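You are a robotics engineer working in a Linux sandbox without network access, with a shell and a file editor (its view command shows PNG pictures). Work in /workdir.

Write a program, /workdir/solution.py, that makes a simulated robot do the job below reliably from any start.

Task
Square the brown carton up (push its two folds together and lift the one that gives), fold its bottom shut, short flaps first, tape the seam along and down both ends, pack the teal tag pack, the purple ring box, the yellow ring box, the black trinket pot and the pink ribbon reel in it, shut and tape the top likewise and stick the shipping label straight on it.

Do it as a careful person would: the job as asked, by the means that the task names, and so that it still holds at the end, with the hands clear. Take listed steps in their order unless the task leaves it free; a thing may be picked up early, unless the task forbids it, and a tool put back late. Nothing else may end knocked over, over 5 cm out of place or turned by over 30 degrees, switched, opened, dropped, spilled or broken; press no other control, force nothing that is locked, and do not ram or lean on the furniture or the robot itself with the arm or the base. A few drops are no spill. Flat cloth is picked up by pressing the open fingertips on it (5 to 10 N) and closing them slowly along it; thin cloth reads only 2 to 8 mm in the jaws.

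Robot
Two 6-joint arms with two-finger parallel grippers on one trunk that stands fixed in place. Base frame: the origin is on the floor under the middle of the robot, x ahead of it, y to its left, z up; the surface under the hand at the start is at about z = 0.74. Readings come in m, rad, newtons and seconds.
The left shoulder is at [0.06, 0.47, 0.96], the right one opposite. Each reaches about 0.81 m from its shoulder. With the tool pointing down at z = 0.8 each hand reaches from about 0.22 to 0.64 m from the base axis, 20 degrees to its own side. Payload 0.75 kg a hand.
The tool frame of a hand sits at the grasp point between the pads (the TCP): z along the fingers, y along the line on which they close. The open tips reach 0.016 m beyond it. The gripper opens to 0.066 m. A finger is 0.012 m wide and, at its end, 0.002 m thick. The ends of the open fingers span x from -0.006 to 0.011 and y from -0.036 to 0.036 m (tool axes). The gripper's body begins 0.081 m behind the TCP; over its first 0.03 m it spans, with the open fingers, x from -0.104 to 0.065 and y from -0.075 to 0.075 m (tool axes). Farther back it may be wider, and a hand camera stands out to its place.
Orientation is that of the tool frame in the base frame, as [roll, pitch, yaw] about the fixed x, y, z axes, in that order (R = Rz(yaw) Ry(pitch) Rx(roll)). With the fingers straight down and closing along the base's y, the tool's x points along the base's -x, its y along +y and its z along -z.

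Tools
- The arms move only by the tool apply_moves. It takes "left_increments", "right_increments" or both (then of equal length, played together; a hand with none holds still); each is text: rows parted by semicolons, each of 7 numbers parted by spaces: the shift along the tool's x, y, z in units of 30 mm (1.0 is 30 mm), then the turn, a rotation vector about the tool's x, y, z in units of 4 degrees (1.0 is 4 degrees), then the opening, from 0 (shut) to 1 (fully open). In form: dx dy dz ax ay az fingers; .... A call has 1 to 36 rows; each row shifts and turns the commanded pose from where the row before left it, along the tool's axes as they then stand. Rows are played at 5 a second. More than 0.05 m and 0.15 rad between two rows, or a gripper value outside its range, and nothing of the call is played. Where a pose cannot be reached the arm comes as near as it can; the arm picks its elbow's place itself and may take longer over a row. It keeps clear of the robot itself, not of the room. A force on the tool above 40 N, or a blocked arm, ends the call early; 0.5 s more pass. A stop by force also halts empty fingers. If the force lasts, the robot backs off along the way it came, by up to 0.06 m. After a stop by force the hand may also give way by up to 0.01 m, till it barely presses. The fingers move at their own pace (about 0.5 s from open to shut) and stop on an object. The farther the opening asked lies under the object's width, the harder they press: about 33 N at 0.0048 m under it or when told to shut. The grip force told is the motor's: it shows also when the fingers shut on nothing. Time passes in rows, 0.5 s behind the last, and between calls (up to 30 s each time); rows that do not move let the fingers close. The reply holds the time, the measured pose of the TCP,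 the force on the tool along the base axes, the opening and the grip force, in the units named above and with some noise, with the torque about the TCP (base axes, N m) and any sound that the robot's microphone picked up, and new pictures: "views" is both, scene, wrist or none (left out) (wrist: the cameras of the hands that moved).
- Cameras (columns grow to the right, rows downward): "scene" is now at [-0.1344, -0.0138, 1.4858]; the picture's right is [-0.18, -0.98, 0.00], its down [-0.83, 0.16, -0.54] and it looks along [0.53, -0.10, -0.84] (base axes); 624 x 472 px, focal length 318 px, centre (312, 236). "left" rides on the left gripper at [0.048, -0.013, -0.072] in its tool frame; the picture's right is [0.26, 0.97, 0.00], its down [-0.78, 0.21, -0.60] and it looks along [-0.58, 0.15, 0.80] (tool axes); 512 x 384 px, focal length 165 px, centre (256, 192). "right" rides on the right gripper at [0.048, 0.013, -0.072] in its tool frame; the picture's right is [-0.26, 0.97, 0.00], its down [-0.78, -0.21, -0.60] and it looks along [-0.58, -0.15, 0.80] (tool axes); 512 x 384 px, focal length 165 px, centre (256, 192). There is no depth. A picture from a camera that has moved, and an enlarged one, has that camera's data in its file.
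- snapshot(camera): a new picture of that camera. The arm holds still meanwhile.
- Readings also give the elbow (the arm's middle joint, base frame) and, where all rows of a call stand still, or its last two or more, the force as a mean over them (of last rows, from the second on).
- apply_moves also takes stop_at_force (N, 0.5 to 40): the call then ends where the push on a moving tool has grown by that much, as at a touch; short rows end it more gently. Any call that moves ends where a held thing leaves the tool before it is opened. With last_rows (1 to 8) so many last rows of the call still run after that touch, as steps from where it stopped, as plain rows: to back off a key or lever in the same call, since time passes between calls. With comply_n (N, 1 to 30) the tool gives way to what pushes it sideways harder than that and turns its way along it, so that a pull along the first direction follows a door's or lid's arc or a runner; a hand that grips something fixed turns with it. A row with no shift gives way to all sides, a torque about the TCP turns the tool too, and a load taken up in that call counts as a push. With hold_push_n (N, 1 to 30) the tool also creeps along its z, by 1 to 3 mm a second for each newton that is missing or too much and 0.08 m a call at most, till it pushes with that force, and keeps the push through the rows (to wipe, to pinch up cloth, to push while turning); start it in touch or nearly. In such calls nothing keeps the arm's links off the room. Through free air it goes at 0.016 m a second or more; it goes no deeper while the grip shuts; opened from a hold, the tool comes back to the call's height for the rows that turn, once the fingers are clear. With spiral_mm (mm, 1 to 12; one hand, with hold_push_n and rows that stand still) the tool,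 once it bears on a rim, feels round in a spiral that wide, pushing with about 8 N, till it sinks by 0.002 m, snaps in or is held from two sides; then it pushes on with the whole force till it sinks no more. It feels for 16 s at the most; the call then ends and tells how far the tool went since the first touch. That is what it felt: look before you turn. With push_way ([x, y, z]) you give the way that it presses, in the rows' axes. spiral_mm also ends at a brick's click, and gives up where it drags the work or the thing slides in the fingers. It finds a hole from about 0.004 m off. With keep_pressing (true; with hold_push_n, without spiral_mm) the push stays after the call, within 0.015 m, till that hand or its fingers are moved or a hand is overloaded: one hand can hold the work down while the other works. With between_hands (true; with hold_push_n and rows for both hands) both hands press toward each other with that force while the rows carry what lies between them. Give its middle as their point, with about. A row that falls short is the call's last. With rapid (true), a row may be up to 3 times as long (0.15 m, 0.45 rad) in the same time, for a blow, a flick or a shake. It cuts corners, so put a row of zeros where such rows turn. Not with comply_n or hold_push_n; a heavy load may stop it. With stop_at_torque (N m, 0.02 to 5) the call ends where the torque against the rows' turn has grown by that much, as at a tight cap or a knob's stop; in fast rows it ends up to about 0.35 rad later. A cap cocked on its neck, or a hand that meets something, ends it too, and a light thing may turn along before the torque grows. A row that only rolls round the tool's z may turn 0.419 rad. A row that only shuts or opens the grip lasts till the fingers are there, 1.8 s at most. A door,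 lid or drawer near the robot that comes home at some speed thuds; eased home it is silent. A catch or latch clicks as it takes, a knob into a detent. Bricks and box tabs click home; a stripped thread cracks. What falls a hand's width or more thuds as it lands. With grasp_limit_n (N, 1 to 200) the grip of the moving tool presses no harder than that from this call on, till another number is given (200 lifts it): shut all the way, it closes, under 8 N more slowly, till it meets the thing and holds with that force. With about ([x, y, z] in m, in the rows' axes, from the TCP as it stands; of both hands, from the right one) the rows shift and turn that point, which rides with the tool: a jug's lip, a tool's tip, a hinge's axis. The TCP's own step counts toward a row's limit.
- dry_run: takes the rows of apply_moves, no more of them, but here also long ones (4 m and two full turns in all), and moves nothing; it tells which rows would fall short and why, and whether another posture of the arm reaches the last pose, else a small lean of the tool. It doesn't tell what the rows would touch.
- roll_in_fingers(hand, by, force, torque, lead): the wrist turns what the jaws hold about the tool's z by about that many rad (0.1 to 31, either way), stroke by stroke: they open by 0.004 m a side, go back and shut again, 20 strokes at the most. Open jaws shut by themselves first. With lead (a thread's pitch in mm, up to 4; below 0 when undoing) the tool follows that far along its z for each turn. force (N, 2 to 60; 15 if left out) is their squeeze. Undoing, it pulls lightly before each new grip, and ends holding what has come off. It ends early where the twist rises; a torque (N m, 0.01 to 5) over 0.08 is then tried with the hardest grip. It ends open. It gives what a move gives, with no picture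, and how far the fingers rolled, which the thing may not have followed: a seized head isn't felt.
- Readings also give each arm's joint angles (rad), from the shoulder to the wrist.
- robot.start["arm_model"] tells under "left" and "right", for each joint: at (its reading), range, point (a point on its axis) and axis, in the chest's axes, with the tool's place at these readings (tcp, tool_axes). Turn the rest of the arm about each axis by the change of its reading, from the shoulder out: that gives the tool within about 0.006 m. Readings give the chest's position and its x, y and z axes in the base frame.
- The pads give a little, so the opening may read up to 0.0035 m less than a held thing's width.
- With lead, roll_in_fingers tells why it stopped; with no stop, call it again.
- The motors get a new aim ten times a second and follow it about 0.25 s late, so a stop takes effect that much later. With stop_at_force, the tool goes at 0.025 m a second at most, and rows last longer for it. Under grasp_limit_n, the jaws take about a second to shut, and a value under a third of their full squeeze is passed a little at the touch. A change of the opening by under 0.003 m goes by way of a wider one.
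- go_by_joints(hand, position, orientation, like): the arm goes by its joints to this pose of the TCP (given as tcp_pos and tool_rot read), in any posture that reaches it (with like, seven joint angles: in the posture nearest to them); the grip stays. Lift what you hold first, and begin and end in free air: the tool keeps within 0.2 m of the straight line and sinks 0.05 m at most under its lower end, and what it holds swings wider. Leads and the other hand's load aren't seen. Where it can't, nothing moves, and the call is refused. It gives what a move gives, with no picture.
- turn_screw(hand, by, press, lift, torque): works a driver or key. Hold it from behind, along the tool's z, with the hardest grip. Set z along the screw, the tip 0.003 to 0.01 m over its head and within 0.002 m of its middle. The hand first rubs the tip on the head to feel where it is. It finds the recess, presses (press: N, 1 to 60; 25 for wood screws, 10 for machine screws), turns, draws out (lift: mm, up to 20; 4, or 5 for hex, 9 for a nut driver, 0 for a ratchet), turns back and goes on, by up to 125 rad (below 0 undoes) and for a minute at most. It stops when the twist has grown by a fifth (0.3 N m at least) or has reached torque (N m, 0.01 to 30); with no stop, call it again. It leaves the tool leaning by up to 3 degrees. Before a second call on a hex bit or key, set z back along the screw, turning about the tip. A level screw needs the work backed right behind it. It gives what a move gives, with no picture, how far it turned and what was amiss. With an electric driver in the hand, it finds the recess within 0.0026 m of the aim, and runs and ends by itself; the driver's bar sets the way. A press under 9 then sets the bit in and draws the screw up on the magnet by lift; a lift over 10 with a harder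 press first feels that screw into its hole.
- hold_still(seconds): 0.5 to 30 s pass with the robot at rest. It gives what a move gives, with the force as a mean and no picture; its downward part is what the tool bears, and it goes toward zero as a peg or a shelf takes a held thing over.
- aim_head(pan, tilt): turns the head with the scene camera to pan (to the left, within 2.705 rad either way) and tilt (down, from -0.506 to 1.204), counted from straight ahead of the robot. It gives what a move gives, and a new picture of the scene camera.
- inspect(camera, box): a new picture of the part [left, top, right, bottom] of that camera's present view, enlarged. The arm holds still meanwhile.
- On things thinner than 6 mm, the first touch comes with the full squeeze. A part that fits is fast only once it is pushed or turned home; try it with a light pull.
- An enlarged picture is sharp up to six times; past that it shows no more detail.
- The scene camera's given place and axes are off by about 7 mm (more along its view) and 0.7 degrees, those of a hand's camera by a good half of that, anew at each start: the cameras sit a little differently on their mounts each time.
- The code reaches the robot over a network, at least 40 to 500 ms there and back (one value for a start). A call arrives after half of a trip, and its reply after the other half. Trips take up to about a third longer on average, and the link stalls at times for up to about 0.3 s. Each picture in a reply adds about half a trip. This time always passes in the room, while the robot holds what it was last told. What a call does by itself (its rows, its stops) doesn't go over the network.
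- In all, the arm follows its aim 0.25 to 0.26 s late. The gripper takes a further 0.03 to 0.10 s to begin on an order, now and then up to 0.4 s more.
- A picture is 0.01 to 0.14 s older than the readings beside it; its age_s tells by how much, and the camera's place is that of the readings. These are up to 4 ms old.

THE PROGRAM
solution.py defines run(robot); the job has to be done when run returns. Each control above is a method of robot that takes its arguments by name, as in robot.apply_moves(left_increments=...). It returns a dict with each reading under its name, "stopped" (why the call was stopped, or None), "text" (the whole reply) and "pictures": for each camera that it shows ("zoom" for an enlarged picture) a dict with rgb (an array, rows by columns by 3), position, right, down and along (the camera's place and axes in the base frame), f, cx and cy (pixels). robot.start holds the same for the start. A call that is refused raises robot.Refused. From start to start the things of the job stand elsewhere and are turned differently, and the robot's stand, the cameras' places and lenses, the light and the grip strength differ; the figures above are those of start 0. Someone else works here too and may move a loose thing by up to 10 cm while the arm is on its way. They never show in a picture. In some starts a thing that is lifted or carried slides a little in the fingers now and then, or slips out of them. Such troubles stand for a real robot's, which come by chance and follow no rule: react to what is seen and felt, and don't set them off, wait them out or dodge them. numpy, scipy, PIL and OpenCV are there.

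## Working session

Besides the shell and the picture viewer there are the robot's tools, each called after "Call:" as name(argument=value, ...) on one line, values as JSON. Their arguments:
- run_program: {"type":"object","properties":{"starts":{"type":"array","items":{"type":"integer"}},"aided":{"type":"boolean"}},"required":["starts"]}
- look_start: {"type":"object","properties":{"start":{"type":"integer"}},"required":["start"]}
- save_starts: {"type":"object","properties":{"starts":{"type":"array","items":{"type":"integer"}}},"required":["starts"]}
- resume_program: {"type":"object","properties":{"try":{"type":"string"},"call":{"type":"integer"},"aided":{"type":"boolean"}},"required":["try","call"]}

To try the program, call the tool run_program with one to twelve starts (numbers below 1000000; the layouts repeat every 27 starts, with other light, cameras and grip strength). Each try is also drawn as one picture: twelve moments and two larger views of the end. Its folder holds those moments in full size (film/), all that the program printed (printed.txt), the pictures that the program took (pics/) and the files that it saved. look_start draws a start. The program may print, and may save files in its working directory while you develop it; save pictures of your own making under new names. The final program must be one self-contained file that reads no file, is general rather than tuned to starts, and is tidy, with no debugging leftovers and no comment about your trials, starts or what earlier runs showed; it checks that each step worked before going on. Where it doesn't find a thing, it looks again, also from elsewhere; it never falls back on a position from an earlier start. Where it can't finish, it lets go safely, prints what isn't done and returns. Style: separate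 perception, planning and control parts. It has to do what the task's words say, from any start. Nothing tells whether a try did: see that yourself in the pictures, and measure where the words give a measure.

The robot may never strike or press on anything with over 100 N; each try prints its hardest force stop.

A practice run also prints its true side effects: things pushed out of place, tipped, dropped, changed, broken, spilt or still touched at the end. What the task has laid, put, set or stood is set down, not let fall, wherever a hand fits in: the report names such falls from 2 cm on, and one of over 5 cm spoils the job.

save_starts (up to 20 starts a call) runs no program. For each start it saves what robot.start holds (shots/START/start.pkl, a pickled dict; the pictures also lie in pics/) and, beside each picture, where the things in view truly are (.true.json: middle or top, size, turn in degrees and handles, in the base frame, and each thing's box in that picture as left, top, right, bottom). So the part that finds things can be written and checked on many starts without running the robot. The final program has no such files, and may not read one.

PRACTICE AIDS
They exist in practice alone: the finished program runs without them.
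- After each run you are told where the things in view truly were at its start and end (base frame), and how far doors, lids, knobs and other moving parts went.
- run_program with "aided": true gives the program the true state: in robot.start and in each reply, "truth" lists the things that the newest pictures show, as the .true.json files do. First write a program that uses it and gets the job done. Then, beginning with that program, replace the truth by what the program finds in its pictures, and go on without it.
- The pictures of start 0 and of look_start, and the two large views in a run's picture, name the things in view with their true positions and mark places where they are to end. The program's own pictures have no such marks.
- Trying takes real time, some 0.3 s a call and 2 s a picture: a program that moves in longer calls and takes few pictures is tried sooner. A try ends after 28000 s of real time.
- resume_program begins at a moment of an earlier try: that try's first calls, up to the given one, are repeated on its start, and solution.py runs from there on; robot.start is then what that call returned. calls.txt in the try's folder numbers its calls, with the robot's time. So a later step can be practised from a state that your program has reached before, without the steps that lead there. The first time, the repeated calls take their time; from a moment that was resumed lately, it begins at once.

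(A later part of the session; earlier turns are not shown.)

```bash
cd /workdir; for s in 7 0; do echo "=== $s"; sed -n '/lifted/,$p' runs/072_start$s/log.txt | cut -c1-190; done
```

```text
=== 7
  [lifted] l e[-1. -3.  0.] F[-5.  5. 21.] w0.0 | r e[ 1. -5. -2.] F[ 0. -3. -4.] w65.7 lbf=-6 bw=130 lw=50
== step 2 call 76 t 132 
  SEE lying 0.451 -0.066 -91 sh16 fl [0 0 0 0] q0.55 | err [-3. -2. -0.] lbf=-10 bw=165 lw=15
== step 2 call 85 t 154 
  SEE lying 0.453 -0.075 -90 sh28 fl [  0   0   0 -10] q0.57 | err [-3. -2. -0.] lw=27 lbf=-10 bw=153
  pinch [2.5]
  [hanging] r e[-1. -3. -4.] F[4. 4. 0.] w2.3 bw=142 lbf=-10 lw=38
  SEE upended 0.408 -0.092 0 sh39 fl [  5   5  -6 -25] q0.51 | err [  5.  -1. -14.] bw=142 rw=38 lbf=-10
  pinch [8.3, 3.0]
Trying again, as a flap is not in the fingers.
== step 2 call 103 t 203 
  SEE upended 0.393 -0.087 18 sh42 fl [ -4   3  -8 -14] q0.56 | err [-3. -1. -0.] bbf=-6 bw=140 rw=40
  pinch [8.2, 6.8]
Trying again, as a flap is not in the fingers.
NOT DONE: halted in step 2
== step 2 call 114 t 235 end
=== 0
  [lifted] l e[ 1. -2.  1.] F[-1.  2. 17.] w0.0 | r e[ 1. -2. -1.] F[ 1. -1. -5.] w66.0 lbf=-21 bw=130 lw=50
== step 2 call 76 t 123 
  SEE lying 0.444 -0.137 -90 sh18 fl [0 0 0 0] q0.55 | err [-4. -1. -0.] lbf=-21 bw=166 lw=14
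== step 2 call 85 t 143 
  SEE lying 0.445 -0.151 -87 sh32 fl [  0   0   0 -19] q0.56 | err [ 1. -1. -0.] lbf=-21 lw=31 bw=149
  pinch [2.4]
  [hanging] r e[-1. -2. -3.] F[0. 0. 1.] w2.4 bw=139 lbf=-21 lw=41
  SEE upended 0.404 -0.096 -2 sh43 fl [-10   6  -4 -31] q0.51 | err [  7.  -7. -14.] bbf=-2 bw=139 rw=41 lbf=-21
  pinch [8.5, 2.6]
Trying again, as a flap is not in the fingers.
== step 2 call 103 t 186 
  SEE upended 0.391 -0.094 9 sh48 fl [ -3   1  -9 -27] q0.59 | err [ 0.  0. -0.] bbf=-8 bw=133 rw=47
  pinch [3.0, 7.2]
  MISS right 0.019 [ 0.365  -0.2667  0.9621] [ 0.368  -0.2738  0.945 ]
== step 2 call 119 t 224 
  SEE upended 0.370 -0.099 1 sh88 fl [-37   0 -57 -27] q0.68 | err [ 1. -2. -0.] bbf=-55 fbf=-36 bw=93 rw=87 lbf=-21
== step 3 call 120 t 224 
  SEE upended 0.370 -0.099 1 sh88 fl [-37   1 -57 -27] q0.69 | err [ 1. -2. -0.] bbf=-55 fbf=-36 bw=93 rw=87 lbf=-21
  [crease #125] l e[-4.  0.  2.] F[-3.  5. -1.] w0.1 | r e[ 4. -3. -2.] F[7. 4. 0.] w0.0 lbf=-4 rbf=5 lw=76 rw=76 bbf=-55 fbf=-36 bw=104
        [0.381, -0.023, 0.862] -180.0 90
  [crease #126] l e[-17.  -6.   7.] F[-6.  6.  2.] w0.1 | r e[10. -7.  3.] F[9. 4. 1.] w0.0 lbf=25 rbf=19 lw=74 rw=74 fbf=-36 bbf=-55 bw=106
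        [0.392, -0.03, 0.861] 178.0 90
  [crease #127] l e[-16.  -8.  11.] F[-5.  2.  4.] w0.1 | r e[11. -5.  7.] F[4. 1. 5.] w0.0 rbf=59 lbf=66 lw=74 rw=74 fbf=-36 bbf=-55 bw=106
        [0.392, -0.029, 0.861] 178.0 90
  [crease #128] l e[ -5. -10.  45.] F[-8. 14. 23.] w0.1 | r e[18. -1. 44.] F[ -7. -10.  28.] w0.0 lbf=67 rbf=69 lw=74 rw=74 bbf=-55 fbf=-36 bw=106
        [0.392, -0.03, 0.861] 179.0 90
  [crease #129] l e[ -5. -11.  46.] F[-8. 14. 22.] w0.1 | r e[19. -1. 44.] F[ -6. -11.  27.] w0.0 lbf=67 rbf=69 lw=74 rw=74 bbf=-55 fbf=-38 bw=106
        [0.392, -0.03, 0.861] 179.0 90
  [crease #130] l e[ -5. -11.  46.] F[-7. 14. 24.] w0.1 | r e[18. -0. 44.] F[ -6. -10.  27.] w0.0 lbf=67 rbf=69 lw=74 rw=74 bbf=-55 fbf=-38 bw=106
        [0.392, -0.03, 0.861] 179.0 90
  [crease #131] l e[ -5. -11.  46.] F[-7. 13. 23.] w0.1 | r e[18. -0. 44.] F[ -6. -11.  28.] w0.0 lbf=67 rbf=69 lw=74 rw=74 bbf=-55 fbf=-39 bw=106
        [0.392, -0.03, 0.861] 179.0 90
  [crease #132] l e[ -6. -11.  46.] F[-7. 14. 22.] w0.1 | r e[18. -0. 44.] F[ -7. -11.  28.] w0.0 lbf=68 rbf=69 lw=74 rw=74 bbf=-55 fbf=-39 bw=106
        [0.392, -0.03, 0.861] 179.0 90
  [crease #133] l e[-17.  -9.   6.] F[ 0. -7.  4.] w0.1 | r e[12. -3.  9.] F[4. 3. 2.] w0.0 lbf=69 rbf=73 lw=79 rw=79 fbf=-36 bw=101 bbf=-55
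        [0.38, -0.029, 0.861] 179.0 90
  [crease #134] l e[-6. -3. -3.] F[ 2. -6.  1.] w0.1 | r e[ 0. -0. -0.] F[-4. -3. -0.] w0.0 lbf=40 rbf=44 rw=78 lw=78 fbf=-36 bbf=-55 bw=102
        [0.381, -0.027, 0.861] 179.0 90
== step 3 call 136 t 256 
  SEE upended 0.365 -0.103 -1 sh78 fl [-37  42 -65  46] q0.66 | err [ 1. -1. -0.] bbf=-55 bw=102 rbf=40 rw=78
  [crease #141] l e[ 2.  1. -2.] F[-3.  6. -1.] w0.1 | r e[ 1. -1.  1.] F[5. 3. 1.] w0.0 rbf=40 lbf=39 rw=78 lw=78 fbf=-36 bbf=-55 bw=102
        [0.381, -0.027, 0.861] 179.0 90
  [crease #142] l e[-2. -1. -0.] F[-4.  7. -0.] w0.1 | r e[ 4. -3.  3.] F[5. 3. 0.] w0.0 rbf=45 lbf=42 rw=78 lw=78 fbf=-36 bbf=-55 bw=102
        [0.381, -0.027, 0.861] 179.0 90
  [crease #143] l e[-4. -4. 11.] F[-5. 10.  6.] w0.1 | r e[ 6. -3. 14.] F[ 0. -3. 12.] w0.0 rbf=73 lbf=72 rw=78 lw=78 fbf=-36 bbf=-55 bw=102
        [0.381, -0.027, 0.861] 179.0 90
  [crease #144] l e[ 4. -7. 43.] F[-5. 13. 24.] w0.1 | r e[13.  1. 43.] F[ -9. -11.  25.] w0.0 lbf=73 rbf=74 lw=78 rw=78 fbf=-36 bw=102 bbf=-55
        [0.381, -0.03, 0.861] 179.0 90
  [crease #145] l e[ 4. -7. 43.] F[-4. 14. 24.] w0.1 | r e[13.  1. 42.] F[ -8. -10.  26.] w0.0 lbf=73 rbf=75 lw=79 rw=79 fbf=-36 bw=101 bbf=-55
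        [0.381, -0.03, 0.861] 179.0 90
  [crease #146] l e[ 5. -7. 43.] F[-4. 13. 25.] w0.1 | r e[14.  1. 42.] F[ -7. -10.  26.] w0.0 lbf=74 rbf=75 lw=79 rw=79 fbf=-36 bw=101 bbf=-55
        [0.381, -0.03, 0.861] 179.0 90
  [crease #147] l e[ 5. -7. 43.] F[-4. 12. 24.] w0.1 | r e[14.  1. 42.] F[ -6. -10.  26.] w0.0 lbf=74 rbf=75 lw=79 rw=79 fbf=-36 bw=101 bbf=-55
        [0.381, -0.03, 0.861] 179.0 90
  [crease #148] l e[ 5. -7. 43.] F[-2.  7. 26.] w0.1 | r e[14.  1. 42.] F[ -6. -11.  25.] w0.0 lbf=74 rbf=75 lw=80 rw=80 fbf=-36 bw=100 bbf=-55
        [0.381, -0.03, 0.861] 179.0 90
  [crease #149] l e[-7. -6.  1.] F[ 2. -7.  3.] w0.1 | r e[ 8. -3.  9.] F[3. 1. 0.] w0.0 lbf=72 rbf=80 rw=83 lw=83 fbf=-36 bw=97 bbf=-55
        [0.372, -0.031, 0.861] 179.0 90
  [crease #150] l e[-0. -1. -6.] F[ 4. -8. -0.] w0.1 | r e[ 1. -1.  3.] F[-4. -4. -1.] w0.0 rbf=49 lbf=43 rw=83 lw=83 fbf=-36 bbf=-55 bw=97
        [0.372, -0.029, 0.861] 179.0 90
== step 3 call 152 t 288 
  SEE upended 0.362 -0.106 -1 sh83 fl [-38  47 -66  46] q0.67 | err [ 1. -1. -0.] bbf=-55 bw=97 rbf=44 rw=83
  [crease #157] l e[-0. -0. -1.] F[-2.  4.  0.] w0.1 | r e[ 1. -2. -1.] F[ 4.  3. -1.] w0.0 lbf=43 rbf=44 lw=83 rw=83 fbf=-36 bbf=-55 bw=97
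        [0.372, -0.029, 0.861] 179.0 90
  [crease #158] l e[-1.  0.  1.] F[-4.  6. -1.] w0.1 | r e[ 4. -3.  1.] F[5. 2. 2.] w0.0 lbf=45 rbf=46 lw=83 rw=83 fbf=-36 bbf=-55 bw=97
        [0.372, -0.029, 0.861] 179.0 90
  [crease #159] l e[-4. -3.  7.] F[-3.  6.  3.] w0.1 | r e[ 5. -2.  9.] F[-0. -2. 10.] w0.0 rbf=79 lbf=79 lw=83 rw=83 bw=97 fbf=-36 bbf=-55
        [0.372, -0.029, 0.861] 179.0 90
  [crease #160] l e[ 4. -1.  5.] F[ 1. -2.  5.] w0.1 | r e[ 3. -2.  5.] F[-4. -3.  3.] w0.0 rbf=120 lbf=120 rw=88 lw=88 bw=92 bbf=-54
        [0.37, -0.026, 0.861] 180.0 90
  [crease #161] l e[ 4. -1.  5.] F[ 1. -1.  4.] w0.1 | r e[ 3. -1.  6.] F[-4. -3.  3.] w0.0 rbf=121 lbf=120 rw=88 lw=88 bw=92 bbf=-54
        [0.37, -0.026, 0.861] 180.0 90
  [crease #162] l e[ 4. -1.  5.] F[ 2. -2.  4.] w0.1 | r e[ 3. -1.  5.] F[-3. -3.  3.] w0.0 rbf=121 lbf=120 rw=88 lw=88 bw=92 bbf=-54
        [0.37, -0.026, 0.861] 180.0 90
  [crease #163] l e[ 3. -1.  4.] F[ 1. -1.  3.] w0.1 | r e[ 3. -1.  5.] F[-2. -3.  3.] w0.0 rbf=122 lbf=120 rw=88 lw=88 bw=92 bbf=-54
        [0.37, -0.026, 0.861] 180.0 90
  [crease #164] l e[ 3. -1.  3.] F[ 1. -1.  4.] w0.1 | r e[ 4. -1.  6.] F[-4. -3.  2.] w0.0 rbf=122 lbf=120 rw=88 lw=88 bw=92 bbf=-54
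        [0.37, -0.026, 0.861] 180.0 90
  [crease #165] l e[ 1. -0. -5.] F[ 3. -9.  1.] w0.1 | r e[ 1. -1.  1.] F[ 0.  0. -2.] w0.0 rbf=88 lbf=83 rw=88 lw=88 bw=92 bbf=-54 fbf=-36
        [0.369, -0.026, 0.861] 180.0 90
  [crease #166] l e[ 1.  0. -7.] F[ 4. -7. -1.] w0.1 | r e[-0. -2.  0.] F[-4. -3. -1.] w0.0 rbf=71 lbf=70 rw=88 lw=88 bbf=-54 fbf=-36 bw=92
        [0.369, -0.026, 0.861] 180.0 90
== step 3 call 168 t 321 
  SEE upended 0.367 -0.104 0 sh89 fl [-38  73 -57  -2] q0.64 | err [-0. -2. -0.] bbf=-54 bw=92 rbf=71 rw=88
  [crease #173] l e[ 0.  1. -1.] F[-2.  4. -1.] w0.1 | r e[ 2. -1. -1.] F[6. 3. 0.] w0.0 lbf=70 rbf=71 lw=88 rw=88 fbf=-36 bbf=-54 bw=92
        [0.369, -0.026, 0.861] 180.0 90
  [crease #174] l e[-0.  0. -1.] F[-3.  6. -2.] w0.1 | r e[ 1. -0. -0.] F[ 5.  3. -0.] w0.0 lbf=70 rbf=71 lw=88 rw=88 fbf=-36 bbf=-54 bw=92
        [0.369, -0.026, 0.861] 180.0 90
  [crease #175] l e[ 0. -1.  1.] F[-2.  6.  0.] w0.1 | r e[ 3. -1.  3.] F[2. 0. 3.] w0.0 lbf=86 rbf=86 lw=88 rw=88 bw=92 fbf=-36 bbf=-54
        [0.369, -0.026, 0.861] 180.0 90
  [crease #176] l e[ 3. -3.  6.] F[-2.  5.  2.] w0.1 | r e[ 3. -1.  5.] F[-3. -3.  2.] w0.0 lbf=123 rbf=117 lw=87 rw=87 bw=93 fbf=-36 bbf=-54
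        [0.37, -0.027, 0.861] -180.0 90
  [crease #177] l e[ 3. -2.  4.] F[-3.  6.  1.] w0.1 | r e[ 2. -0.  4.] F[-4. -3.  2.] w0.0 lbf=123 rbf=119 lw=87 rw=87 bw=93 fbf=-36
        [0.37, -0.026, 0.861] -180.0 90
  [crease #178] l e[ 3. -2.  4.] F[-2.  6.  1.] w0.1 | r e[ 2. -0.  4.] F[-4. -5.  3.] w0.0 lbf=123 rbf=119 lw=87 rw=87 bw=93 fbf=-36
        [0.37, -0.026, 0.861] -180.0 90
  [crease #179] l e[ 3. -2.  4.] F[-1.  6.  2.] w0.1 | r e[2. 0. 5.] F[-3. -4.  2.] w0.0 lbf=123 rbf=119 lw=87 rw=87 bw=93 fbf=-36
        [0.37, -0.026, 0.861] -180.0 90
  [crease #180] l e[ 3. -2.  3.] F[-1.  6.  2.] w0.1 | r e[2. 0. 4.] F[-3. -3.  2.] w0.0 lbf=123 rbf=119 lw=87 rw=87 bw=93 fbf=-36
        [0.37, -0.026, 0.861] -180.0 90
  [crease #181] l e[-0. -1. -6.] F[ 3. -8.  1.] w0.1 | r e[ 1. -1. -1.] F[ 0.  1. -2.] w0.0 rbf=87 lbf=85 rw=88 lw=88 bw=92 fbf=-36 bbf=-54
        [0.369, -0.026, 0.861] 180.0 90
  [crease #182] l e[-0. -1. -7.] F[ 4. -7.  2.] w0.1 | r e[ 0. -2. -2.] F[-4. -2. -2.] w0.0 rbf=71 lbf=74 rw=88 lw=88 fbf=-36 bbf=-54 bw=92
        [0.369, -0.026, 0.861] 180.0 90
== step 3 call 184 t 353 
  SEE upended 0.368 -0.105 0 sh89 fl [-38  73 -57  -2] q0.64 | err [ 0. -2. -0.] bbf=-54 bw=92 rbf=71 rw=88
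  [crease #189] l e[-0.  1. -2.] F[-3.  6. -0.] w0.1 | r e[ 2. -1.  1.] F[ 5.  3. -1.] w0.0 rbf=71 lbf=74 rw=88 lw=88 fbf=-36 bbf=-54 bw=92
        [0.369, -0.026, 0.861] 180.0 90
  [crease #190] l e[-0. -0. -2.] F[-3.  6. -1.] w0.1 | r e[ 2. -2.  1.] F[ 5.  3. -1.] w0.0 rbf=71 lbf=74 lw=88 rw=88 fbf=-36 bbf=-54 bw=92
        [0.369, -0.026, 0.861] 180.0 90
  [crease #191] l e[-1. -2.  1.] F[-2.  6.  1.] w0.1 | r e[ 3. -1.  4.] F[-0.  0.  3.] w0.0 lbf=86 rbf=86 lw=87 rw=87 bw=93 fbf=-36 bbf=-54
        [0.37, -0.026, 0.861] 180.0 90
  [crease #192] l e[ 2. -2.  3.] F[-2.  7.  3.] w0.1 | r e[ 3. -1.  4.] F[-4. -4.  3.] w0.0 lbf=123 rbf=120 lw=87 rw=87 bw=93 fbf=-36
        [0.37, -0.026, 0.861] -180.0 90
  [crease #193] l e[ 2. -2.  2.] F[-3.  8.  2.] w0.1 | r e[ 3. -1.  5.] F[-4. -3.  2.] w0.0 lbf=123 rbf=120 lw=87 rw=87 bw=93 fbf=-36
        [0.37, -0.026, 0.861] -180.0 90
  [crease #194] l e[ 2. -2.  2.] F[-2.  6.  2.] w0.1 | r e[ 3. -1.  5.] F[-4. -4.  2.] w0.0 lbf=123 rbf=120 lw=87 rw=87 bw=93 fbf=-36
        [0.37, -0.026, 0.861] -180.0 90
  [crease #195] l e[ 2. -2.  2.] F[-3.  6.  2.] w0.1 | r e[ 3. -1.  4.] F[-4. -3.  2.] w0.0 lbf=123 rbf=120 lw=87 rw=87 bw=93 fbf=-36
        [0.37, -0.026, 0.861] -180.0 90
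  [crease #196] l e[ 2. -2.  2.] F[-2.  6.  3.] w0.1 | r e[ 3. -1.  4.] F[-4. -3.  2.] w0.0 lbf=123 rbf=120 lw=87 rw=87 bw=93 fbf=-36
        [0.37, -0.026, 0.861] -180.0 90
  [crease #197] l e[-0. -2. -6.] F[ 4. -9.  2.] w0.1 | r e[ 0. -1.  0.] F[ 0. -0. -2.] w0.0 rbf=88 lbf=84 rw=88 lw=88 bw=92 fbf=-36 bbf=-54
        [0.37, -0.026, 0.861] 180.0 90
  [crease #198] l e[ 0. -0. -8.] F[ 5. -8.  0.] w0.1 | r e[ 1. -2.  2.] F[-4. -3. -1.] w0.0 rbf=71 lbf=74 rw=87 lw=87 fbf=-36 bbf=-54 bw=93
        [0.37, -0.026, 0.861] 180.0 90
== step 3 call 200 t 386 
  SEE upended 0.368 -0.104 0 sh89 fl [-38  73 -57  -2] q0.64 | err [-1. -2. -0.] bbf=-54 bw=93 rbf=71 rw=87
  [crease #205] l e[ 3.  2. -2.] F[-1.  6. -0.] w0.1 | r e[ 2. -1. -3.] F[ 4.  2. -0.] w0.0 rbf=71 lbf=74 lw=87 rw=87 fbf=-36 bbf=-54 bw=93
        [0.37, -0.026, 0.861] 180.0 90
  [crease #206] l e[ 0. -0. -2.] F[-4.  7. -2.] w0.1 | r e[ 1. -1. -2.] F[ 5.  4. -1.] w0.0 rbf=71 lbf=74 lw=87 rw=87 fbf=-36 bbf=-54 bw=93
        [0.37, -0.026, 0.861] 180.0 90
  [crease #207] l e[-1. -2.  1.] F[-3.  6.  0.] w0.1 | r e[ 3. -2.  3.] F[-1. -1.  4.] w0.0 lbf=86 rbf=86 lw=87 rw=87 bw=93 fbf=-36 bbf=-54
        [0.37, -0.026, 0.861] 180.0 90
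  [crease #208] l e[ 2. -2.  4.] F[-1.  4.  3.] w0.1 | r e[ 2. -2.  3.] F[-4. -4.  2.] w0.0 rbf=119 lbf=124 lw=87 rw=87 bw=93 fbf=-36
        [0.37, -0.026, 0.861] 180.0 90
  [crease #209] l e[ 1. -2.  4.] F[-2.  4.  2.] w0.1 | r e[ 2. -2.  4.] F[-4. -4.  2.] w0.0 rbf=119 lbf=124 lw=87 rw=87 bw=93 fbf=-36
        [0.37, -0.026, 0.861] 180.0 90
  [crease #210] l e[ 1. -2.  4.] F[-1.  4.  3.] w0.1 | r e[ 2. -2.  4.] F[-4. -3.  2.] w0.0 rbf=120 lbf=124 lw=87 rw=87 bw=93 fbf=-36
        [0.37, -0.026, 0.861] 180.0 90
  [crease #211] l e[ 1. -2.  4.] F[-1.  5.  3.] w0.1 | r e[ 2. -2.  4.] F[-3. -2.  3.] w0.0 rbf=120 lbf=124 lw=87 rw=87 bw=93 fbf=-36
        [0.37, -0.026, 0.861] -180.0 90
  [crease #212] l e[ 1. -2.  4.] F[-1.  4.  2.] w0.1 | r e[ 2. -2.  4.] F[-4. -4.  3.] w0.0 rbf=120 lbf=124 lw=87 rw=87 bw=93 fbf=-36
        [0.37, -0.026, 0.861] -180.0 90
  [crease #213] l e[ 0. -1. -8.] F[ 4. -6.  1.] w0.1 | r e[ 0. -1. -1.] F[ 1.  1. -2.] w0.0 rbf=90 lbf=85 rw=87 lw=87 bw=93 fbf=-36 bbf=-54
        [0.37, -0.026, 0.861] 180.0 90
  [crease #214] l e[-0. -0. -9.] F[ 4. -7.  0.] w0.1 | r e[ 1. -3. -0.] F[-4. -4. -1.] w0.0 rbf=71 lbf=75 rw=87 lw=87 fbf=-36 bbf=-54 bw=93
        [0.37, -0.026, 0.861] 180.0 90
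== step 3 call 216 t 419 
  SEE upended 0.368 -0.104 0 sh88 fl [-38  73 -57  -1] q0.63 | err [-0. -1. -0.] bbf=-54 bw=93 rbf=71 rw=87
  [crease #221] l e[ 1.  1. -2.] F[-2.  6. -1.] w0.1 | r e[1. 0. 1.] F[6. 4. 1.] w0.0 rbf=71 lbf=75 rw=87 lw=87 fbf=-36 bbf=-54 bw=93
        [0.37, -0.026, 0.861] 180.0 90
  [crease #222] l e[ 1.  0. -0.] F[-2.  6. -1.] w0.1 | r e[-1. -0.  2.] F[4. 3. 1.] w0.0 rbf=71 lbf=75 lw=87 rw=87 fbf=-36 bbf=-54 bw=93
        [0.37, -0.026, 0.861] 180.0 90
  [crease #223] l e[ 1. -0.  1.] F[-3.  7. -0.] w0.1 | r e[0. 1. 4.] F[1. 0. 2.] w0.0 lbf=84 rbf=86 lw=87 rw=87 fbf=-36 bw=93 bbf=-54
        [0.37, -0.026, 0.861] 180.0 90
  [crease #224] l e[ 4. -1.  3.] F[-4.  8.  2.] w0.1 | r e[0. 0. 7.] F[-5. -5.  3.] w0.0 lbf=120 rbf=119 lw=88 rw=88 bw=92 fbf=-36
        [0.371, -0.026, 0.861] 180.0 90
  [crease #225] l e[ 4. -0.  3.] F[-2.  8.  2.] w0.1 | r e[-1.  0.  5.] F[-4. -4.  2.] w0.0 lbf=120 rbf=119 lw=88 rw=88 bw=92 fbf=-36
        [0.371, -0.026, 0.861] 180.0 90
  [crease #226] l e[ 3. -1.  4.] F[-2.  7.  1.] w0.1 | r e[0. 1. 6.] F[-5. -4.  2.] w0.0 lbf=120 rbf=119 lw=87 rw=87 bw=93 fbf=-36
        [0.371, -0.026, 0.861] -180.0 90
  [crease #227] l e[ 3. -1.  4.] F[-2.  7.  2.] w0.1 | r e[0. 1. 6.] F[-5. -3.  2.] w0.0 lbf=120 rbf=119 lw=87 rw=87 bw=93 fbf=-36
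        [0.371, -0.026, 0.861] -180.0 90
  [crease #228] l e[ 3. -1.  4.] F[-2.  6.  2.] w0.1 | r e[0. 1. 6.] F[-5. -4.  2.] w0.0 lbf=120 rbf=119 lw=87 rw=87 bw=93 fbf=-36
        [0.371, -0.026, 0.861] -180.0 90
  [crease #229] l e[ 2. -1. -6.] F[ 4. -8.  2.] w0.1 | r e[-0.  0.  2.] F[-1.  0. -2.] w0.0 rbf=88 lbf=83 rw=88 lw=88 fbf=-36 bw=92 bbf=-54
        [0.37, -0.026, 0.861] 180.0 90
  [crease #230] l e[ 2.  1. -6.] F[ 4. -8.  1.] w0.1 | r e[-1.  0.  2.] F[-3. -3. -0.] w0.0 rbf=71 lbf=75 rw=88 lw=88 fbf=-36 bbf=-54 bw=92
        [0.37, -0.026, 0.861] 180.0 90
== step 3 call 232 t 452 
  SEE upended 0.368 -0.104 0 sh89 fl [-38  73 -57  -1] q0.63 | err [-0. -2. -0.] bbf=-54 bw=92 rbf=71 rw=88
  [crease #237] l e[-1.  1. -2.] F[-2.  6. -1.] w0.1 | r e[ 1.  0. -1.] F[5. 3. 0.] w0.0 rbf=71 lbf=75 lw=88 rw=88 fbf=-36 bbf=-54 bw=92
        [0.37, -0.026, 0.861] 180.0 90
  [crease #238] l e[-0. -0. -2.] F[-4.  6. -0.] w0.1 | r e[ 1. -1. -2.] F[5. 3. 0.] w0.0 rbf=71 lbf=75 lw=88 rw=88 fbf=-36 bbf=-54 bw=92
        [0.37, -0.026, 0.861] 180.0 90
  [crease #239] l e[-1. -1.  1.] F[-3.  9.  1.] w0.1 | r e[ 2. -1.  3.] F[ 1. -0.  5.] w0.0 lbf=86 rbf=86 lw=87 rw=87 bw=93 fbf=-36 bbf=-54
        [0.371, -0.026, 0.861] 180.0 90
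  [crease #240] l e[ 2. -2.  4.] F[-1.  5.  3.] w0.1 | r e[ 2. -1.  4.] F[-4. -4.  1.] w0.0 lbf=123 rbf=119 lw=87 rw=87 bw=93 fbf=-36
        [0.371, -0.026, 0.861] -180.0 90
  [crease #241] l e[ 2. -2.  4.] F[-2.  6.  2.] w0.1 | r e[ 2. -1.  4.] F[-3. -4.  3.] w0.0 lbf=123 rbf=119 lw=87 rw=87 bw=93 fbf=-36
        [0.371, -0.026, 0.861] -180.0 90
  [crease #242] l e[ 2. -2.  3.] F[-1.  5.  4.] w0.1 | r e[ 2. -1.  4.] F[-4. -5.  2.] w0.0 lbf=123 rbf=119 lw=87 rw=87 bw=93 fbf=-36
        [0.371, -0.026, 0.861] -180.0 90
  [crease #243] l e[ 2. -2.  3.] F[-2.  4.  3.] w0.1 | r e[ 2. -1.  4.] F[-4. -4.  2.] w0.0 lbf=124 rbf=119 lw=87 rw=87 bw=93 fbf=-36
        [0.371, -0.026, 0.861] -180.0 90
  [crease #244] l e[ 2. -2.  4.] F[-1.  4.  3.] w0.1 | r e[ 1. -0.  4.] F[-4. -4.  3.] w0.0 lbf=124 rbf=120 lw=87 rw=87 bw=93 fbf=-36
        [0.371, -0.026, 0.861] -180.0 90
  [crease #245] l e[-1. -1. -7.] F[ 4. -8.  1.] w0.1 | r e[ 0. -1. -1.] F[-1. -1. -2.] w0.0 rbf=89 lbf=85 rw=88 lw=88 bw=92 fbf=-36 bbf=-54
        [0.37, -0.026, 0.861] 180.0 90
  [crease #246] l e[ 0. -0. -7.] F[ 3. -8.  1.] w0.1 | r e[-0. -1. -1.] F[-5. -2. -1.] w0.0 rbf=71 lbf=75 rw=88 lw=88 fbf=-36 bbf=-54 bw=92
        [0.37, -0.026, 0.861] 180.0 90
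== step 3 call 248 t 485 
  SEE upended 0.368 -0.105 0 sh89 fl [-37  73 -57  -1] q0.64 | err [-0. -2. -0.] bbf=-54 bw=92 rbf=71 rw=88
  [crease #253] l e[-0.  1. -1.] F[-3.  4. -1.] w0.1 | r e[ 1. -0.  1.] F[5. 4. 0.] w0.0 rbf=71 lbf=75 lw=88 rw=88 fbf=-36 bbf=-54 bw=92
        [0.37, -0.026, 0.861] 180.0 90
  [crease #254] l e[ 0. -0. -1.] F[-3.  6. -0.] w0.1 | r e[ 0. -1.  1.] F[5. 3. 0.] w0.0 rbf=71 lbf=75 lw=88 rw=88 fbf=-36 bbf=-54 bw=92
        [0.37, -0.026, 0.861] 180.0 90
  [crease #255] l e[-1. -2.  1.] F[-2.  6.  2.] w0.1 | r e[ 2. -1.  4.] F[ 0. -1.  3.] w0.0 rbf=85 lbf=86 lw=87 rw=87 bw=93 fbf=-36 bbf=-54
        [0.371, -0.026, 0.861] 180.0 90
  [crease #256] l e[ 3. -2.  5.] F[1. 0. 3.] w0.1 | r e[ 2. -1.  5.] F[-4. -4.  2.] w0.0 lbf=122 rbf=118 lw=88 rw=88 bw=92 fbf=-36
        [0.371, -0.027, 0.861] -180.0 90
  [crease #257] l e[ 3. -2.  4.] F[0. 0. 4.] w0.1 | r e[ 1. -2.  4.] F[-4. -4.  2.] w0.0 lbf=122 rbf=118 lw=87 rw=87 bw=93 fbf=-36
        [0.371, -0.027, 0.861] -180.0 90
  [crease #258] l e[ 2. -2.  4.] F[1. 0. 3.] w0.1 | r e[ 2. -2.  5.] F[-4. -5.  3.] w0.0 lbf=122 rbf=119 lw=87 rw=87 bw=93 fbf=-36
        [0.371, -0.027, 0.861] -180.0 90
  [crease #259] l e[ 2. -2.  4.] F[0. 0. 4.] w0.1 | r e[ 2. -2.  5.] F[-4. -5.  1.] w0.0 lbf=122 rbf=119 lw=87 rw=87 bw=93 fbf=-36
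        [0.371, -0.027, 0.861] -180.0 90
  [crease #260] l e[ 2. -2.  4.] F[1. 0. 4.] w0.1 | r e[ 2. -1.  6.] F[-4. -4.  3.] w0.0 lbf=122 rbf=119 lw=87 rw=87 bw=93 fbf=-36
        [0.371, -0.027, 0.861] -180.0 90
  [crease #261] l e[-1. -2. -6.] F[ 3. -8.  1.] w0.1 | r e[-0.  0.  2.] F[ 1.  0. -2.] w0.0 rbf=88 lbf=83 rw=87 lw=87 bw=93 fbf=-36 bbf=-54
        [0.371, -0.026, 0.861] -180.0 90
  [crease #262] l e[ 0. -0. -7.] F[ 4. -7.  0.] w0.1 | r e[-1. -2.  0.] F[-5. -3. -1.] w0.0 rbf=71 lbf=75 rw=87 lw=87 fbf=-36 bbf=-54 bw=93
        [0.371, -0.026, 0.861] 180.0 90
== step 3 call 264 t 517 
  SEE upended 0.369 -0.104 0 sh89 fl [-37  73 -57  -1] q0.62 | err [-1. -1. -0.] bbf=-54 bw=93 rbf=71 rw=87
  [crease #269] l e[ 1.  1. -1.] F[-2.  6. -1.] w0.1 | r e[1. 0. 0.] F[ 6.  3. -0.] w0.0 rbf=71 lbf=75 lw=87 rw=87 fbf=-36 bbf=-54 bw=93
        [0.371, -0.026, 0.861] 180.0 90
  [crease #270] l e[-0.  0. -2.] F[-4.  6. -1.] w0.1 | r e[ 1.  0. -0.] F[5. 3. 0.] w0.0 rbf=71 lbf=75 lw=87 rw=87 fbf=-36 bbf=-54 bw=93
        [0.371, -0.026, 0.861] 180.0 90
  [crease #271] l e[-0. -1.  2.] F[-3.  6.  0.] w0.1 | r e[1. 0. 3.] F[1. 1. 3.] w0.0 lbf=86 rbf=86 lw=87 rw=87 fbf=-36 bw=93 bbf=-54
        [0.371, -0.026, 0.861] 180.0 90
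  [crease #272] l e[ 2. -2.  5.] F[0. 1. 4.] w0.1 | r e[ 2. -1.  5.] F[-5. -5.  3.] w0.0 lbf=123 rbf=118 lw=87 rw=87 bw=93 fbf=-36
        [0.371, -0.026, 0.861] 180.0 90
  [crease #273] l e[ 2. -2.  5.] F[-0.  3.  4.] w0.1 | r e[ 2. -1.  5.] F[-4. -4.  2.] w0.0 lbf=123 rbf=119 lw=87 rw=87 bw=93 fbf=-36
        [0.371, -0.026, 0.861] -180.0 90
  [crease #274] l e[ 3. -2.  4.] F[-1.  3.  3.] w0.1 | r e[ 2. -0.  5.] F[-5. -4.  2.] w0.0 lbf=123 rbf=119 lw=87 rw=87 bw=93 fbf=-36
        [0.371, -0.026, 0.861] -180.0 90
  [crease #275] l e[ 3. -2.  4.] F[-1.  3.  4.] w0.1 | r e[1. 0. 4.] F[-4. -4.  2.] w0.0 lbf=123 rbf=119 lw=87 rw=87 bw=93 fbf=-36
        [0.371, -0.026, 0.861] -180.0 90
  [crease #276] l e[ 3. -2.  4.] F[0. 3. 2.] w0.1 | r e[1. 0. 4.] F[-4. -3.  2.] w0.0 lbf=123 rbf=119 lw=87 rw=87 bw=93 fbf=-36
        [0.371, -0.026, 0.861] -180.0 90
  [crease #277] l e[ 0. -1. -7.] F[ 3. -8.  0.] w0.1 | r e[-1.  0.  2.] F[ 1.  1. -1.] w0.0 rbf=89 lbf=82 rw=87 lw=87 fbf=-36 bw=93 bbf=-54
        [0.371, -0.026, 0.861] 180.0 90
  [crease #278] l e[-0. -0. -8.] F[ 4. -7. -0.] w0.1 | r e[-0. -1.  2.] F[-5. -4. -0.] w0.0 rbf=71 lbf=75 rw=87 lw=87 fbf=-36 bbf=-54 bw=93
        [0.371, -0.026, 0.861] 180.0 90
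NOT DONE shut and tape the bottom
== step 3 call 280 t 549 end
```

```bash
cd /workdir; cat > lg <<'EOF'
#!/bin/bash
# lg RUN START [from-pattern] : compact log
f=runs/$(printf %03d $((10#$1)))_start$2/log.txt
sed -n "/${3:-== step}/,\$p" $f | grep -v -E '^\s+\[[a-z_]+ #|^\s{6,}(\[|None)|short \[|^calibration|^  touch' | cut -c1-${W:-170}
EOF
chmod +x lg; for s in 2 3 4; do echo "=== $s"; ./lg 72 $s lifted; done; echo === 5;  ./lg 72 5 lifted | head -24
```

```text
=== 2
  [lifted] l e[ 0. -1. -1.] F[-3.  2. 18.] w0.0 | r e[ 0. -4. -2.] F[-1. -1. -5.] w66.1 lbf=-17 bw=130 lw=50
== step 2 call 89 t 154 
  SEE lying 0.456 -0.126 -92 sh15 fl [0 0 0 0] q0.65 | err [-1. -3. -0.] lbf=-17 bw=166 lw=14
== step 2 call 98 t 175 
  SEE lying 0.454 -0.136 -89 sh30 fl [  0   0   0 -17] q0.61 | err [-1. -3. -0.] lw=30 lbf=-17 bw=150
  pinch [4.3]
  [hanging] r e[-3. -1. -4.] F[ 3.  4. -1.] w2.7 bw=138 lbf=-17 lw=42
  SEE upended 0.404 -0.089 1 sh43 fl [  2   4  -6 -27] q0.52 | err [ 7. -2. -8.] bbf=-2 bw=138 rw=42 lbf=-17
  pinch [3.3, 3.3]
== step 2 call 123 t 238 
  SEE upended 0.361 -0.088 1 sh89 fl [-38   2 -55 -22] q0.68 | err [ 0. -4. -0.] fbf=-37 bbf=-52 bw=91 rw=89 lbf=-17
== step 3 call 124 t 238 
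  SEE upended 0.361 -0.088 1 sh89 fl [-38   2 -54 -22] q0.68 | err [ 0. -4. -0.] fbf=-37 bbf=-52 bw=91 rw=89 lbf=-17
== step 3 call 140 t 272 
  SEE upended 0.359 -0.093 -1 sh83 fl [-38  47 -57  40] q0.71 | err [-0. -3. -0.] bbf=-52 bw=97 rbf=43
== step 3 call 156 t 305 
  SEE upended 0.366 -0.093 0 sh88 fl [-39  74 -54  14] q0.67 | err [ 0. -3. -0.] bbf=-52 bw=93 rbf=73
== step 3 call 172 t 338 
  SEE upended 0.366 -0.093 1 sh88 fl [-39  74 -54  14] q0.68 | err [ 0. -4. -0.] bbf=-52 bw=93 rbf=73
== step 3 call 188 t 371 
  SEE upended 0.366 -0.092 0 sh88 fl [-38  74 -55  74] q0.68 | err [-0. -3. -0.] bbf=-52 bw=93 rbf=73
  [wedged] r e[ -0.  -7. -12.] F[1. 0. 2.] w47.1 bw=92 fbf=-37 bbf=-52 lbf=107 rbf=94 lw=87 rw=87
  [closed] l e[ 3. -3.  2.] F[-0.  1. 16.] w66.1 fbf=90 bw=92 bbf=-52 lbf=108 rbf=90 btf=3 lw=88 rw=88
  [closed] r e[2. 1. 2.] F[-2. -1. 15.] w65.9 bbf=90 fbf=90 lbf=90 bw=92 rbf=90 lw=88 rw=88
  [straddled] l e[-0. -0. -3.] F[ 0.  0. 23.] w65.8 rbf=90 rw=88 bbf=90 fbf=90 bw=92 lbf=90
  SEE upended 0.365 -0.091 -0 sh88 fl [90 95 90 95] q0.00 | err [-2. -3. -0.] rbf=90 rw=88 bbf=90 fbf=90 bw=92 lbf=90
  tape [ 0.517 -0.505  0.74 ] -6 q0.56 c0.40 
  tape [ 0.516 -0.505  0.74 ] -6 q0.50 c0.17 err [-4. -1.]
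  hold q0.53 moved [-0.  2. -4.] true-fit [ 0.  0. -2.]
== step 3 call 220 t 452 gun
   roll  124 -50  0 [0, 0] e[ 3 -1 -1] [ 3  3 -3] 21.9 
   roll  124 -50  0 [-6.5, 0.0] e[-7  2 -1] [ 1  4 -5] 22.6 
   roll  124 -30  0 [-6.5, 0.0] e[-13   3  -2] [ 1  5 -7] 23.2 
   roll  124 -50  0 [-8.1, 0.0] e[-19   7  -2] [ 1  8 -8] 23.5 
   roll  124 -30  0 [-8.1, 0.0] e[-21   8  -1] [ 2 10 -7] 23.6 
   roll  124 -50  0 [-9.8, 0.0] e[-27  10  -2] [ 2  7 -9] 24.2 
   roll  124 -30  0 [-9.8, 0.0] e[-29  10  -1] [ 3  8 -8] 24.3 
Trying again, as the tape does not stick.
  MISS right 0.06 [ 0.4381 -0.523   0.802 ] [ 0.3802 -0.5138  0.79  ]
  MISS right 0.059 [ 0.4381 -0.523   0.763 ] [ 0.3814 -0.5155  0.7792]
== step 3 call 237 t 503 
  SEE upended 0.332 -0.076 1 sh87 fl [ 52  89  50 -14] q0.64 | err [ 1. -3. -0.] bw=92 bbf=51
  [closed] l e[ 3. -3.  2.] F[-0.  1. 18.] w66.0 fbf=90 bbf=51 lbf=90 rbf=90 bw=92 lw=88 rw=88
  [closed] r e[0. 2. 4.] F[-1. -2. 17.] w66.1 fbf=90 bbf=90 lbf=90 rbf=90 bw=92 lw=88 rw=88
  [straddled] l e[-0. -1. -3.] F[-1.  0. 24.] w66.0 rbf=90 rw=88 bbf=90 fbf=90 bw=92 lbf=90 ftf=3
  SEE upended 0.332 -0.077 2 sh89 fl [90 95 90 95] q0.00 | err [-2. -3. -0.] rbf=90 rw=88 bbf=90 fbf=90 bw=92 lbf=90 ftf=3
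  tape [ 0.461 -0.503  0.74 ] -5 q0.56 c0.39 err [-2. -1.]
  tape [ 0.459 -0.503  0.74 ] -5 q0.50 c0.17 err [-4. -0.]
  hold q0.49 moved [1. 0. 1.] true-fit [ 2. -1. -2.]
== step 3 call 261 t 566 gun
   roll  124 -50  0 [0, 0] e[ 1 -3 -1] [ 1  4 -4] 22.1 
   roll  124 -50  0 [-6.5, 0.0] e[-12   4   0] [ 2  3 -5] 22.2 
   roll  124 -30  0 [-6.5, 0.0] e[-18   5  -3] [  2   2 -11] 22.7 
   roll  124 -50  0 [-8.1, 0.0] e[-22   9   4] [ 3  7 -4] 23.1 
   roll  124 -30  0 [-8.1, 0.0] e[-25   7  -4] [  3   2 -12] 23.2 
   roll  124 -50  0 [-9.8, 0.0] e[-27  11   6] [ 3  3 -2] 23.4 
   roll  124 -30  0 [-9.8, 0.0] e[-30  10  -2] [  2   0 -11] 23.3 
Trying again, as the tape does not stick.
  MISS right 0.095 [ 0.3821 -0.5223  0.802 ] [ 0.2896 -0.5038  0.7902]
  MISS right 0.093 [ 0.3821 -0.5223  0.763 ] [ 0.2906 -0.5107  0.7782]
NOT DONE: halted in step 3
== step 3 call 278 t 616 end
=== 3
  [lifted] l e[-1. -2. -0.] F[-3.  2. 18.] w0.0 | r e[ 1. -3. -1.] F[-2. -2. -3.] w66.2 lbf=-7 bw=129 lw=51
== step 2 call 122 t 242 
  SEE lying 0.457 -0.155 -93 sh16 fl [0 0 0 0] q0.64 | err [-4. -5. -0.] lbf=-10 bw=164 lw=16
== step 2 call 131 t 266 
  SEE lying 0.465 -0.163 -94 sh29 fl [ 0  0  0 -9] q0.61 | err [-4. -5. -0.] lbf=-10 lw=28 bw=152
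  pinch [2.7]
  [hanging] r e[-3. -1. -7.] F[1. 0. 1.] w2.6 bw=142 lbf=-10 lw=38
  SEE upended 0.401 -0.092 -0 sh39 fl [  1   2  -6 -18] q0.53 | err [  6.  -4. -10.] bbf=-2 bw=142 rw=38 lbf=-10
  pinch [8.1, 2.9]
Trying again, as a flap is not in the fingers.
NOT DONE: halted in step 2
== step 2 call 149 t 316 end
=== 4
  [lifted] l e[-2. -2.  1.] F[-4.  6. 20.] w0.0 | r e[ 0. -8. -6.] F[ 1. -2. -3.] w65.9 lbf=-6 bw=132 lw=48
== step 2 call 76 t 122 
  SEE lying 0.458 -0.067 -85 sh15 fl [0 0 0 0] q0.58 | err [-2.  5. -0.] lbf=-12 bw=166 lw=14
== step 2 call 85 t 143 
  SEE lying 0.461 -0.077 -84 sh30 fl [  0   0   0 -11] q0.60 | err [-2.  4. -0.] lw=29 lbf=-11 bw=151
  pinch [2.4]
  [hanging] r e[ 0. -1. -3.] F[ 2.  4. -1.] w2.5 bw=141 lbf=-11 lw=39
  SEE upended 0.412 -0.095 -0 sh39 fl [  3   7  -6 -26] q0.49 | err [  7.   4. -14.] bw=141 rw=39 lbf=-11
  pinch [3.6, 2.8]
== step 2 call 110 t 206 
  SEE upended 0.366 -0.093 -0 sh87 fl [-37   2 -67 -17] q0.68 | err [ 0.  3. -0.] bbf=-54 fbf=-35 bw=92 rw=88 lbf=-11
== step 3 call 111 t 206 
  SEE upended 0.366 -0.093 -1 sh87 fl [-37   2 -67 -17] q0.67 | err [ 1.  3. -0.] bbf=-54 fbf=-35 bw=92 rw=88 lbf=-11
== step 3 call 127 t 240 
  SEE upended 0.367 -0.097 -2 sh81 fl [-37  47 -68  39] q0.66 | err [-1.  4. -0.] bbf=-54 bw=99 rbf=43
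== step 3 call 143 t 274 
  SEE upended 0.368 -0.099 0 sh87 fl [-37  50 -67  35] q0.66 | err [-0.  2. -0.] bbf=-54 bw=93 rbf=48 rw=87
== step 3 call 159 t 307 
  SEE upended 0.369 -0.098 0 sh87 fl [-37  69 -67  70] q0.67 | err [-0.  3. -0.] bbf=-54 bw=93 rbf=70
  [wedged] r e[-2. -2. -8.] F[ 0. -1.  4.] w45.8 bw=93 fbf=-35 bbf=-54 rbf=94 lbf=102 lw=87 rw=87
  [closed] l e[ 1. -2.  3.] F[-2.  3. 16.] w66.0 fbf=91 bw=93 bbf=-54 rbf=94 lbf=103 btf=3 lw=87 rw=87
  [closed] r e[ 3. -1.  3.] F[-0. -2. 15.] w65.9 bbf=90 fbf=90 bw=93 rbf=90 lbf=90 rw=87 lw=87 btf=-3
  [straddled] l e[-0. -0. -2.] F[-1.  0. 24.] w66.0 rbf=90 rw=87 bbf=90 fbf=90 bw=93 lbf=90
  SEE upended 0.371 -0.097 -1 sh89 fl [90 95 90 95] q0.00 | err [-3.  4. -0.] rbf=90 rw=87 bbf=90 fbf=90 bw=93 lbf=90
  tape [ 0.525 -0.426  0.74 ] 0 q0.58 c0.37 
  tape [ 0.526 -0.425  0.74 ] 1 q0.48 c0.12 err [6. 7.]
  hold q0.53 moved [-1. -1. -1.] true-fit [ 3. -2.  4.]
== step 3 call 191 t 386 gun
   roll  124 -50  0 [0, 0] e[ 1 -1 -3] [ 2 -6 -7] 21.5 
   roll  124 -50  0 [-6.5, 0.0] e[-5  1 -2] [ 0 -3 -7] 22.0 
   roll  124 -30  0 [-6.5, 0.0] e[-9  1 -2] [-1 -5 -7] 22.1 rip
   roll  124  -4  0 [-6.5, 0.0] e[-9  2 -3] [ 1 -7 -9] 22.1 rip
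   roll  127   0  0 [0, 0] e[ 0 -1  1] [ 4 -4 -4] 21.9 
   roll  125  25  2 [0, 0] e[-1  0 -2] [ 2 -3 -7] 21.9 
   roll   95  25  2 [0, 0] e[ 1  0 -2] [ 5 -3 -7] 21.9 
   roll   95  15  2 [0, -8] e[1 0 5] [ 4 -3  0] 21.8 rip
   roll  112  15  2 [0, -8] e[-5  2  3] [-8 -3 -1] 21.8 
  turning 0.015000000000000097
   roll   85  15  7 [-2, -8] e[-4  1  3] [-8 -5  0] 21.8 rip
   roll   58  15 12 [-2, -8] e[-5  0  3] [-9 -7  0] 21.8 rip, rip
   roll   30  15 17 [-2, -8] e[-5  0  2] [-6 -7 -1] 21.8 rip
   roll   15  15 20 [-2, -8] e[-5  1  4] [-7 -5 -1] 21.8 rip
   roll   15  15 55 [0, -7] e[-1 -5 -1] [  3 -11  -3] 21.8 rip, rip
   roll  -20  15 49 [-2, -8] e[-5  1  0] [ 0 -5 -3] 21.9 rip
   roll  -45  15 45 [-2, -8] e[-5 -1 -1] [ 2 -6 -2] 21.9 rip
   roll  -70  15 45 [-2, -8] e[-4  0 -2] [  0 -20  -1] 21.9 rip
   roll  -98  15 45 [-2, -8] e[-5 -1 -2] [  0 -23  -1] 21.9 
   roll  -70  15 45 [-2.5, -10.0] e[-10   3  -5] [ -3 -27  -1] 22.1 
   roll  -98  15 45 [-2.5, -10.0] e[-7 -2 -4] [ -2 -33   0] 22.1 
   roll  -70  15 45 [-3.0, -12.0] e[-13   2 -11] [ -5 -46   2] 22.4 
   roll  -98  15 45 [-3.0, -12.0] e[-12  -3 -12] [ -6 -52   1] 22.4 
Trying again, as the tape does not stick.
  #221 heard: snap
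Withdrawing again, as a move was stopped: stopped in row 13 (right hand): the arm was blocked (upper arm on something outside); the commanded pose is now the measured one
Withdrawing again, as a move was stopped: stopped in row 5 (right hand): the arm was blocked (upper arm on something outside); the commanded pose is now the measured one.
Withdrawing again, as a move was stopped: stopped in row 4 (right hand): the arm was blocked (upper arm on something outside); the commanded pose is now the measured one.
== step 3 call 225 t 463 
  SEE upended 0.371 -0.101 -1 sh87 fl [40 93 89 44] q0.52 | err [-1.  5. -0.] rbf=90 rw=87 bbf=90 bw=93 fbf=90 lbf=90
  [closed] l e[ 0. -2.  2.] F[-1.  1. 17.] w66.1 fbf=90 bbf=90 lbf=90 rbf=90 bw=93 lw=87 rw=87
  #231 heard: thud, thud
  [closed] r e[3. 3. 3.] F[-1. -1. 20.] w66.0 fbf=90 bbf=90 lbf=90 rbf=90 bw=93 lw=87 rw=87 ftf=2
  [straddled] l e[ 1.  1. -1.] F[ 0. -0. 23.] w66.0 rbf=90 rw=87 bbf=90 fbf=90 bw=93 lbf=90 ftf=2
  SEE upended 0.370 -0.101 -1 sh88 fl [90 95 90 95] q0.00 | err [-3.  4. -0.] rbf=90 rw=87 bbf=90 fbf=90 bw=93 lbf=90 ftf=2
Trying again, as the tape gun is not to be seen.
NOT DONE: halted in step 3
== step 3 call 255 t 550 end
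=== 5
  [lifted] l e[4. 0. 2.] F[-2.  4. 19.] w0.0 | r e[  9. -15.   4.] F[ -3. -11.   4.] w66.0 lbf=-19 rw=45 bw=135 lw=45
== step 2 call 76 t 125 
  SEE lying 0.471 -0.062 -98 sh8 fl [0 0 0 0] q0.65 | err [ 7. -4. -0.] lbf=-19 rw=8 bw=172 lw=8
  [dragged] l e[4. 2. 3.] F[ 5. -6.  8.] w0.0 | r e[ 2. -2.  1.] F[-6. -4. 15.] w0.0 lw=2 bw=178 rw=2 lbf=-19
== step 2 call 87 t 142 
  SEE lying 0.452 -0.058 -93 sh3 fl [  0   0   0 -18] q0.62 | err [ 6. -3. -0.] lw=2 bw=178 lbf=-19 rw=2
  [under] r e[ 3. -5.  0.] F[-4. -5.  7.] w65.7 lbf=-19 rw=3 bw=177 lw=3
  [lifted] l e[-4. -3. -1.] F[-5.  4. 19.] w0.0 | r e[ 3. -3. -2.] F[ 1. -2. -3.] w65.8 lbf=-14 rw=45 bw=135 lw=45
== step 2 call 100 t 167 
  SEE lying 0.468 -0.062 -94 sh14 fl [0 0 0 0] q0.63 | err [ 7. -4. -0.] lbf=-14 rw=14 bw=166
== step 2 call 109 t 188 
  SEE lying 0.470 -0.073 -93 sh28 fl [  0   0   0 -13] q0.58 | err [ 7. -5. -0.] rw=28 lw=28 lbf=-14 bw=152
  pinch [2.4]
  [hanging] r e[-1. -2. -5.] F[ 3.  4. -1.] w2.4 bw=143 rw=37 lbf=-14
  SEE upended 0.419 -0.095 1 sh39 fl [  7   8  -7 -39] q0.46 | err [ 17.  -2. -20.] bw=143 rw=37 lbf=-14
  pinch [4.8, 2.8]
== step 2 call 136 t 260 
  SEE upended 0.363 -0.092 1 sh92 fl [-38   2 -56 -20] q0.65 | err [ 8. -5. -0.] fbf=-37 bbf=-53 bw=88 rw=92 lbf=-14
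== step 3 call 137 t 260 
  SEE upended 0.363 -0.092 1 sh92 fl [-38   2 -55 -19] q0.67 | err [ 8. -5. -0.] fbf=-37 bbf=-53 bw=88 rw=92 lbf=-14
== step 3 call 153 t 294 
  SEE upended 0.364 -0.096 -1 sh82 fl [-38  45 -58  40] q0.69 | err [ 7. -5. -0.] bbf=-53 bw=98 rbf=43
== step 3 call 169 t 329 
  SEE upended 0.365 -0.098 0 sh87 fl [-38  51 -61  37] q0.68 | err [ 7. -5. -0.] bbf=-53 bw=93 rbf=48
```

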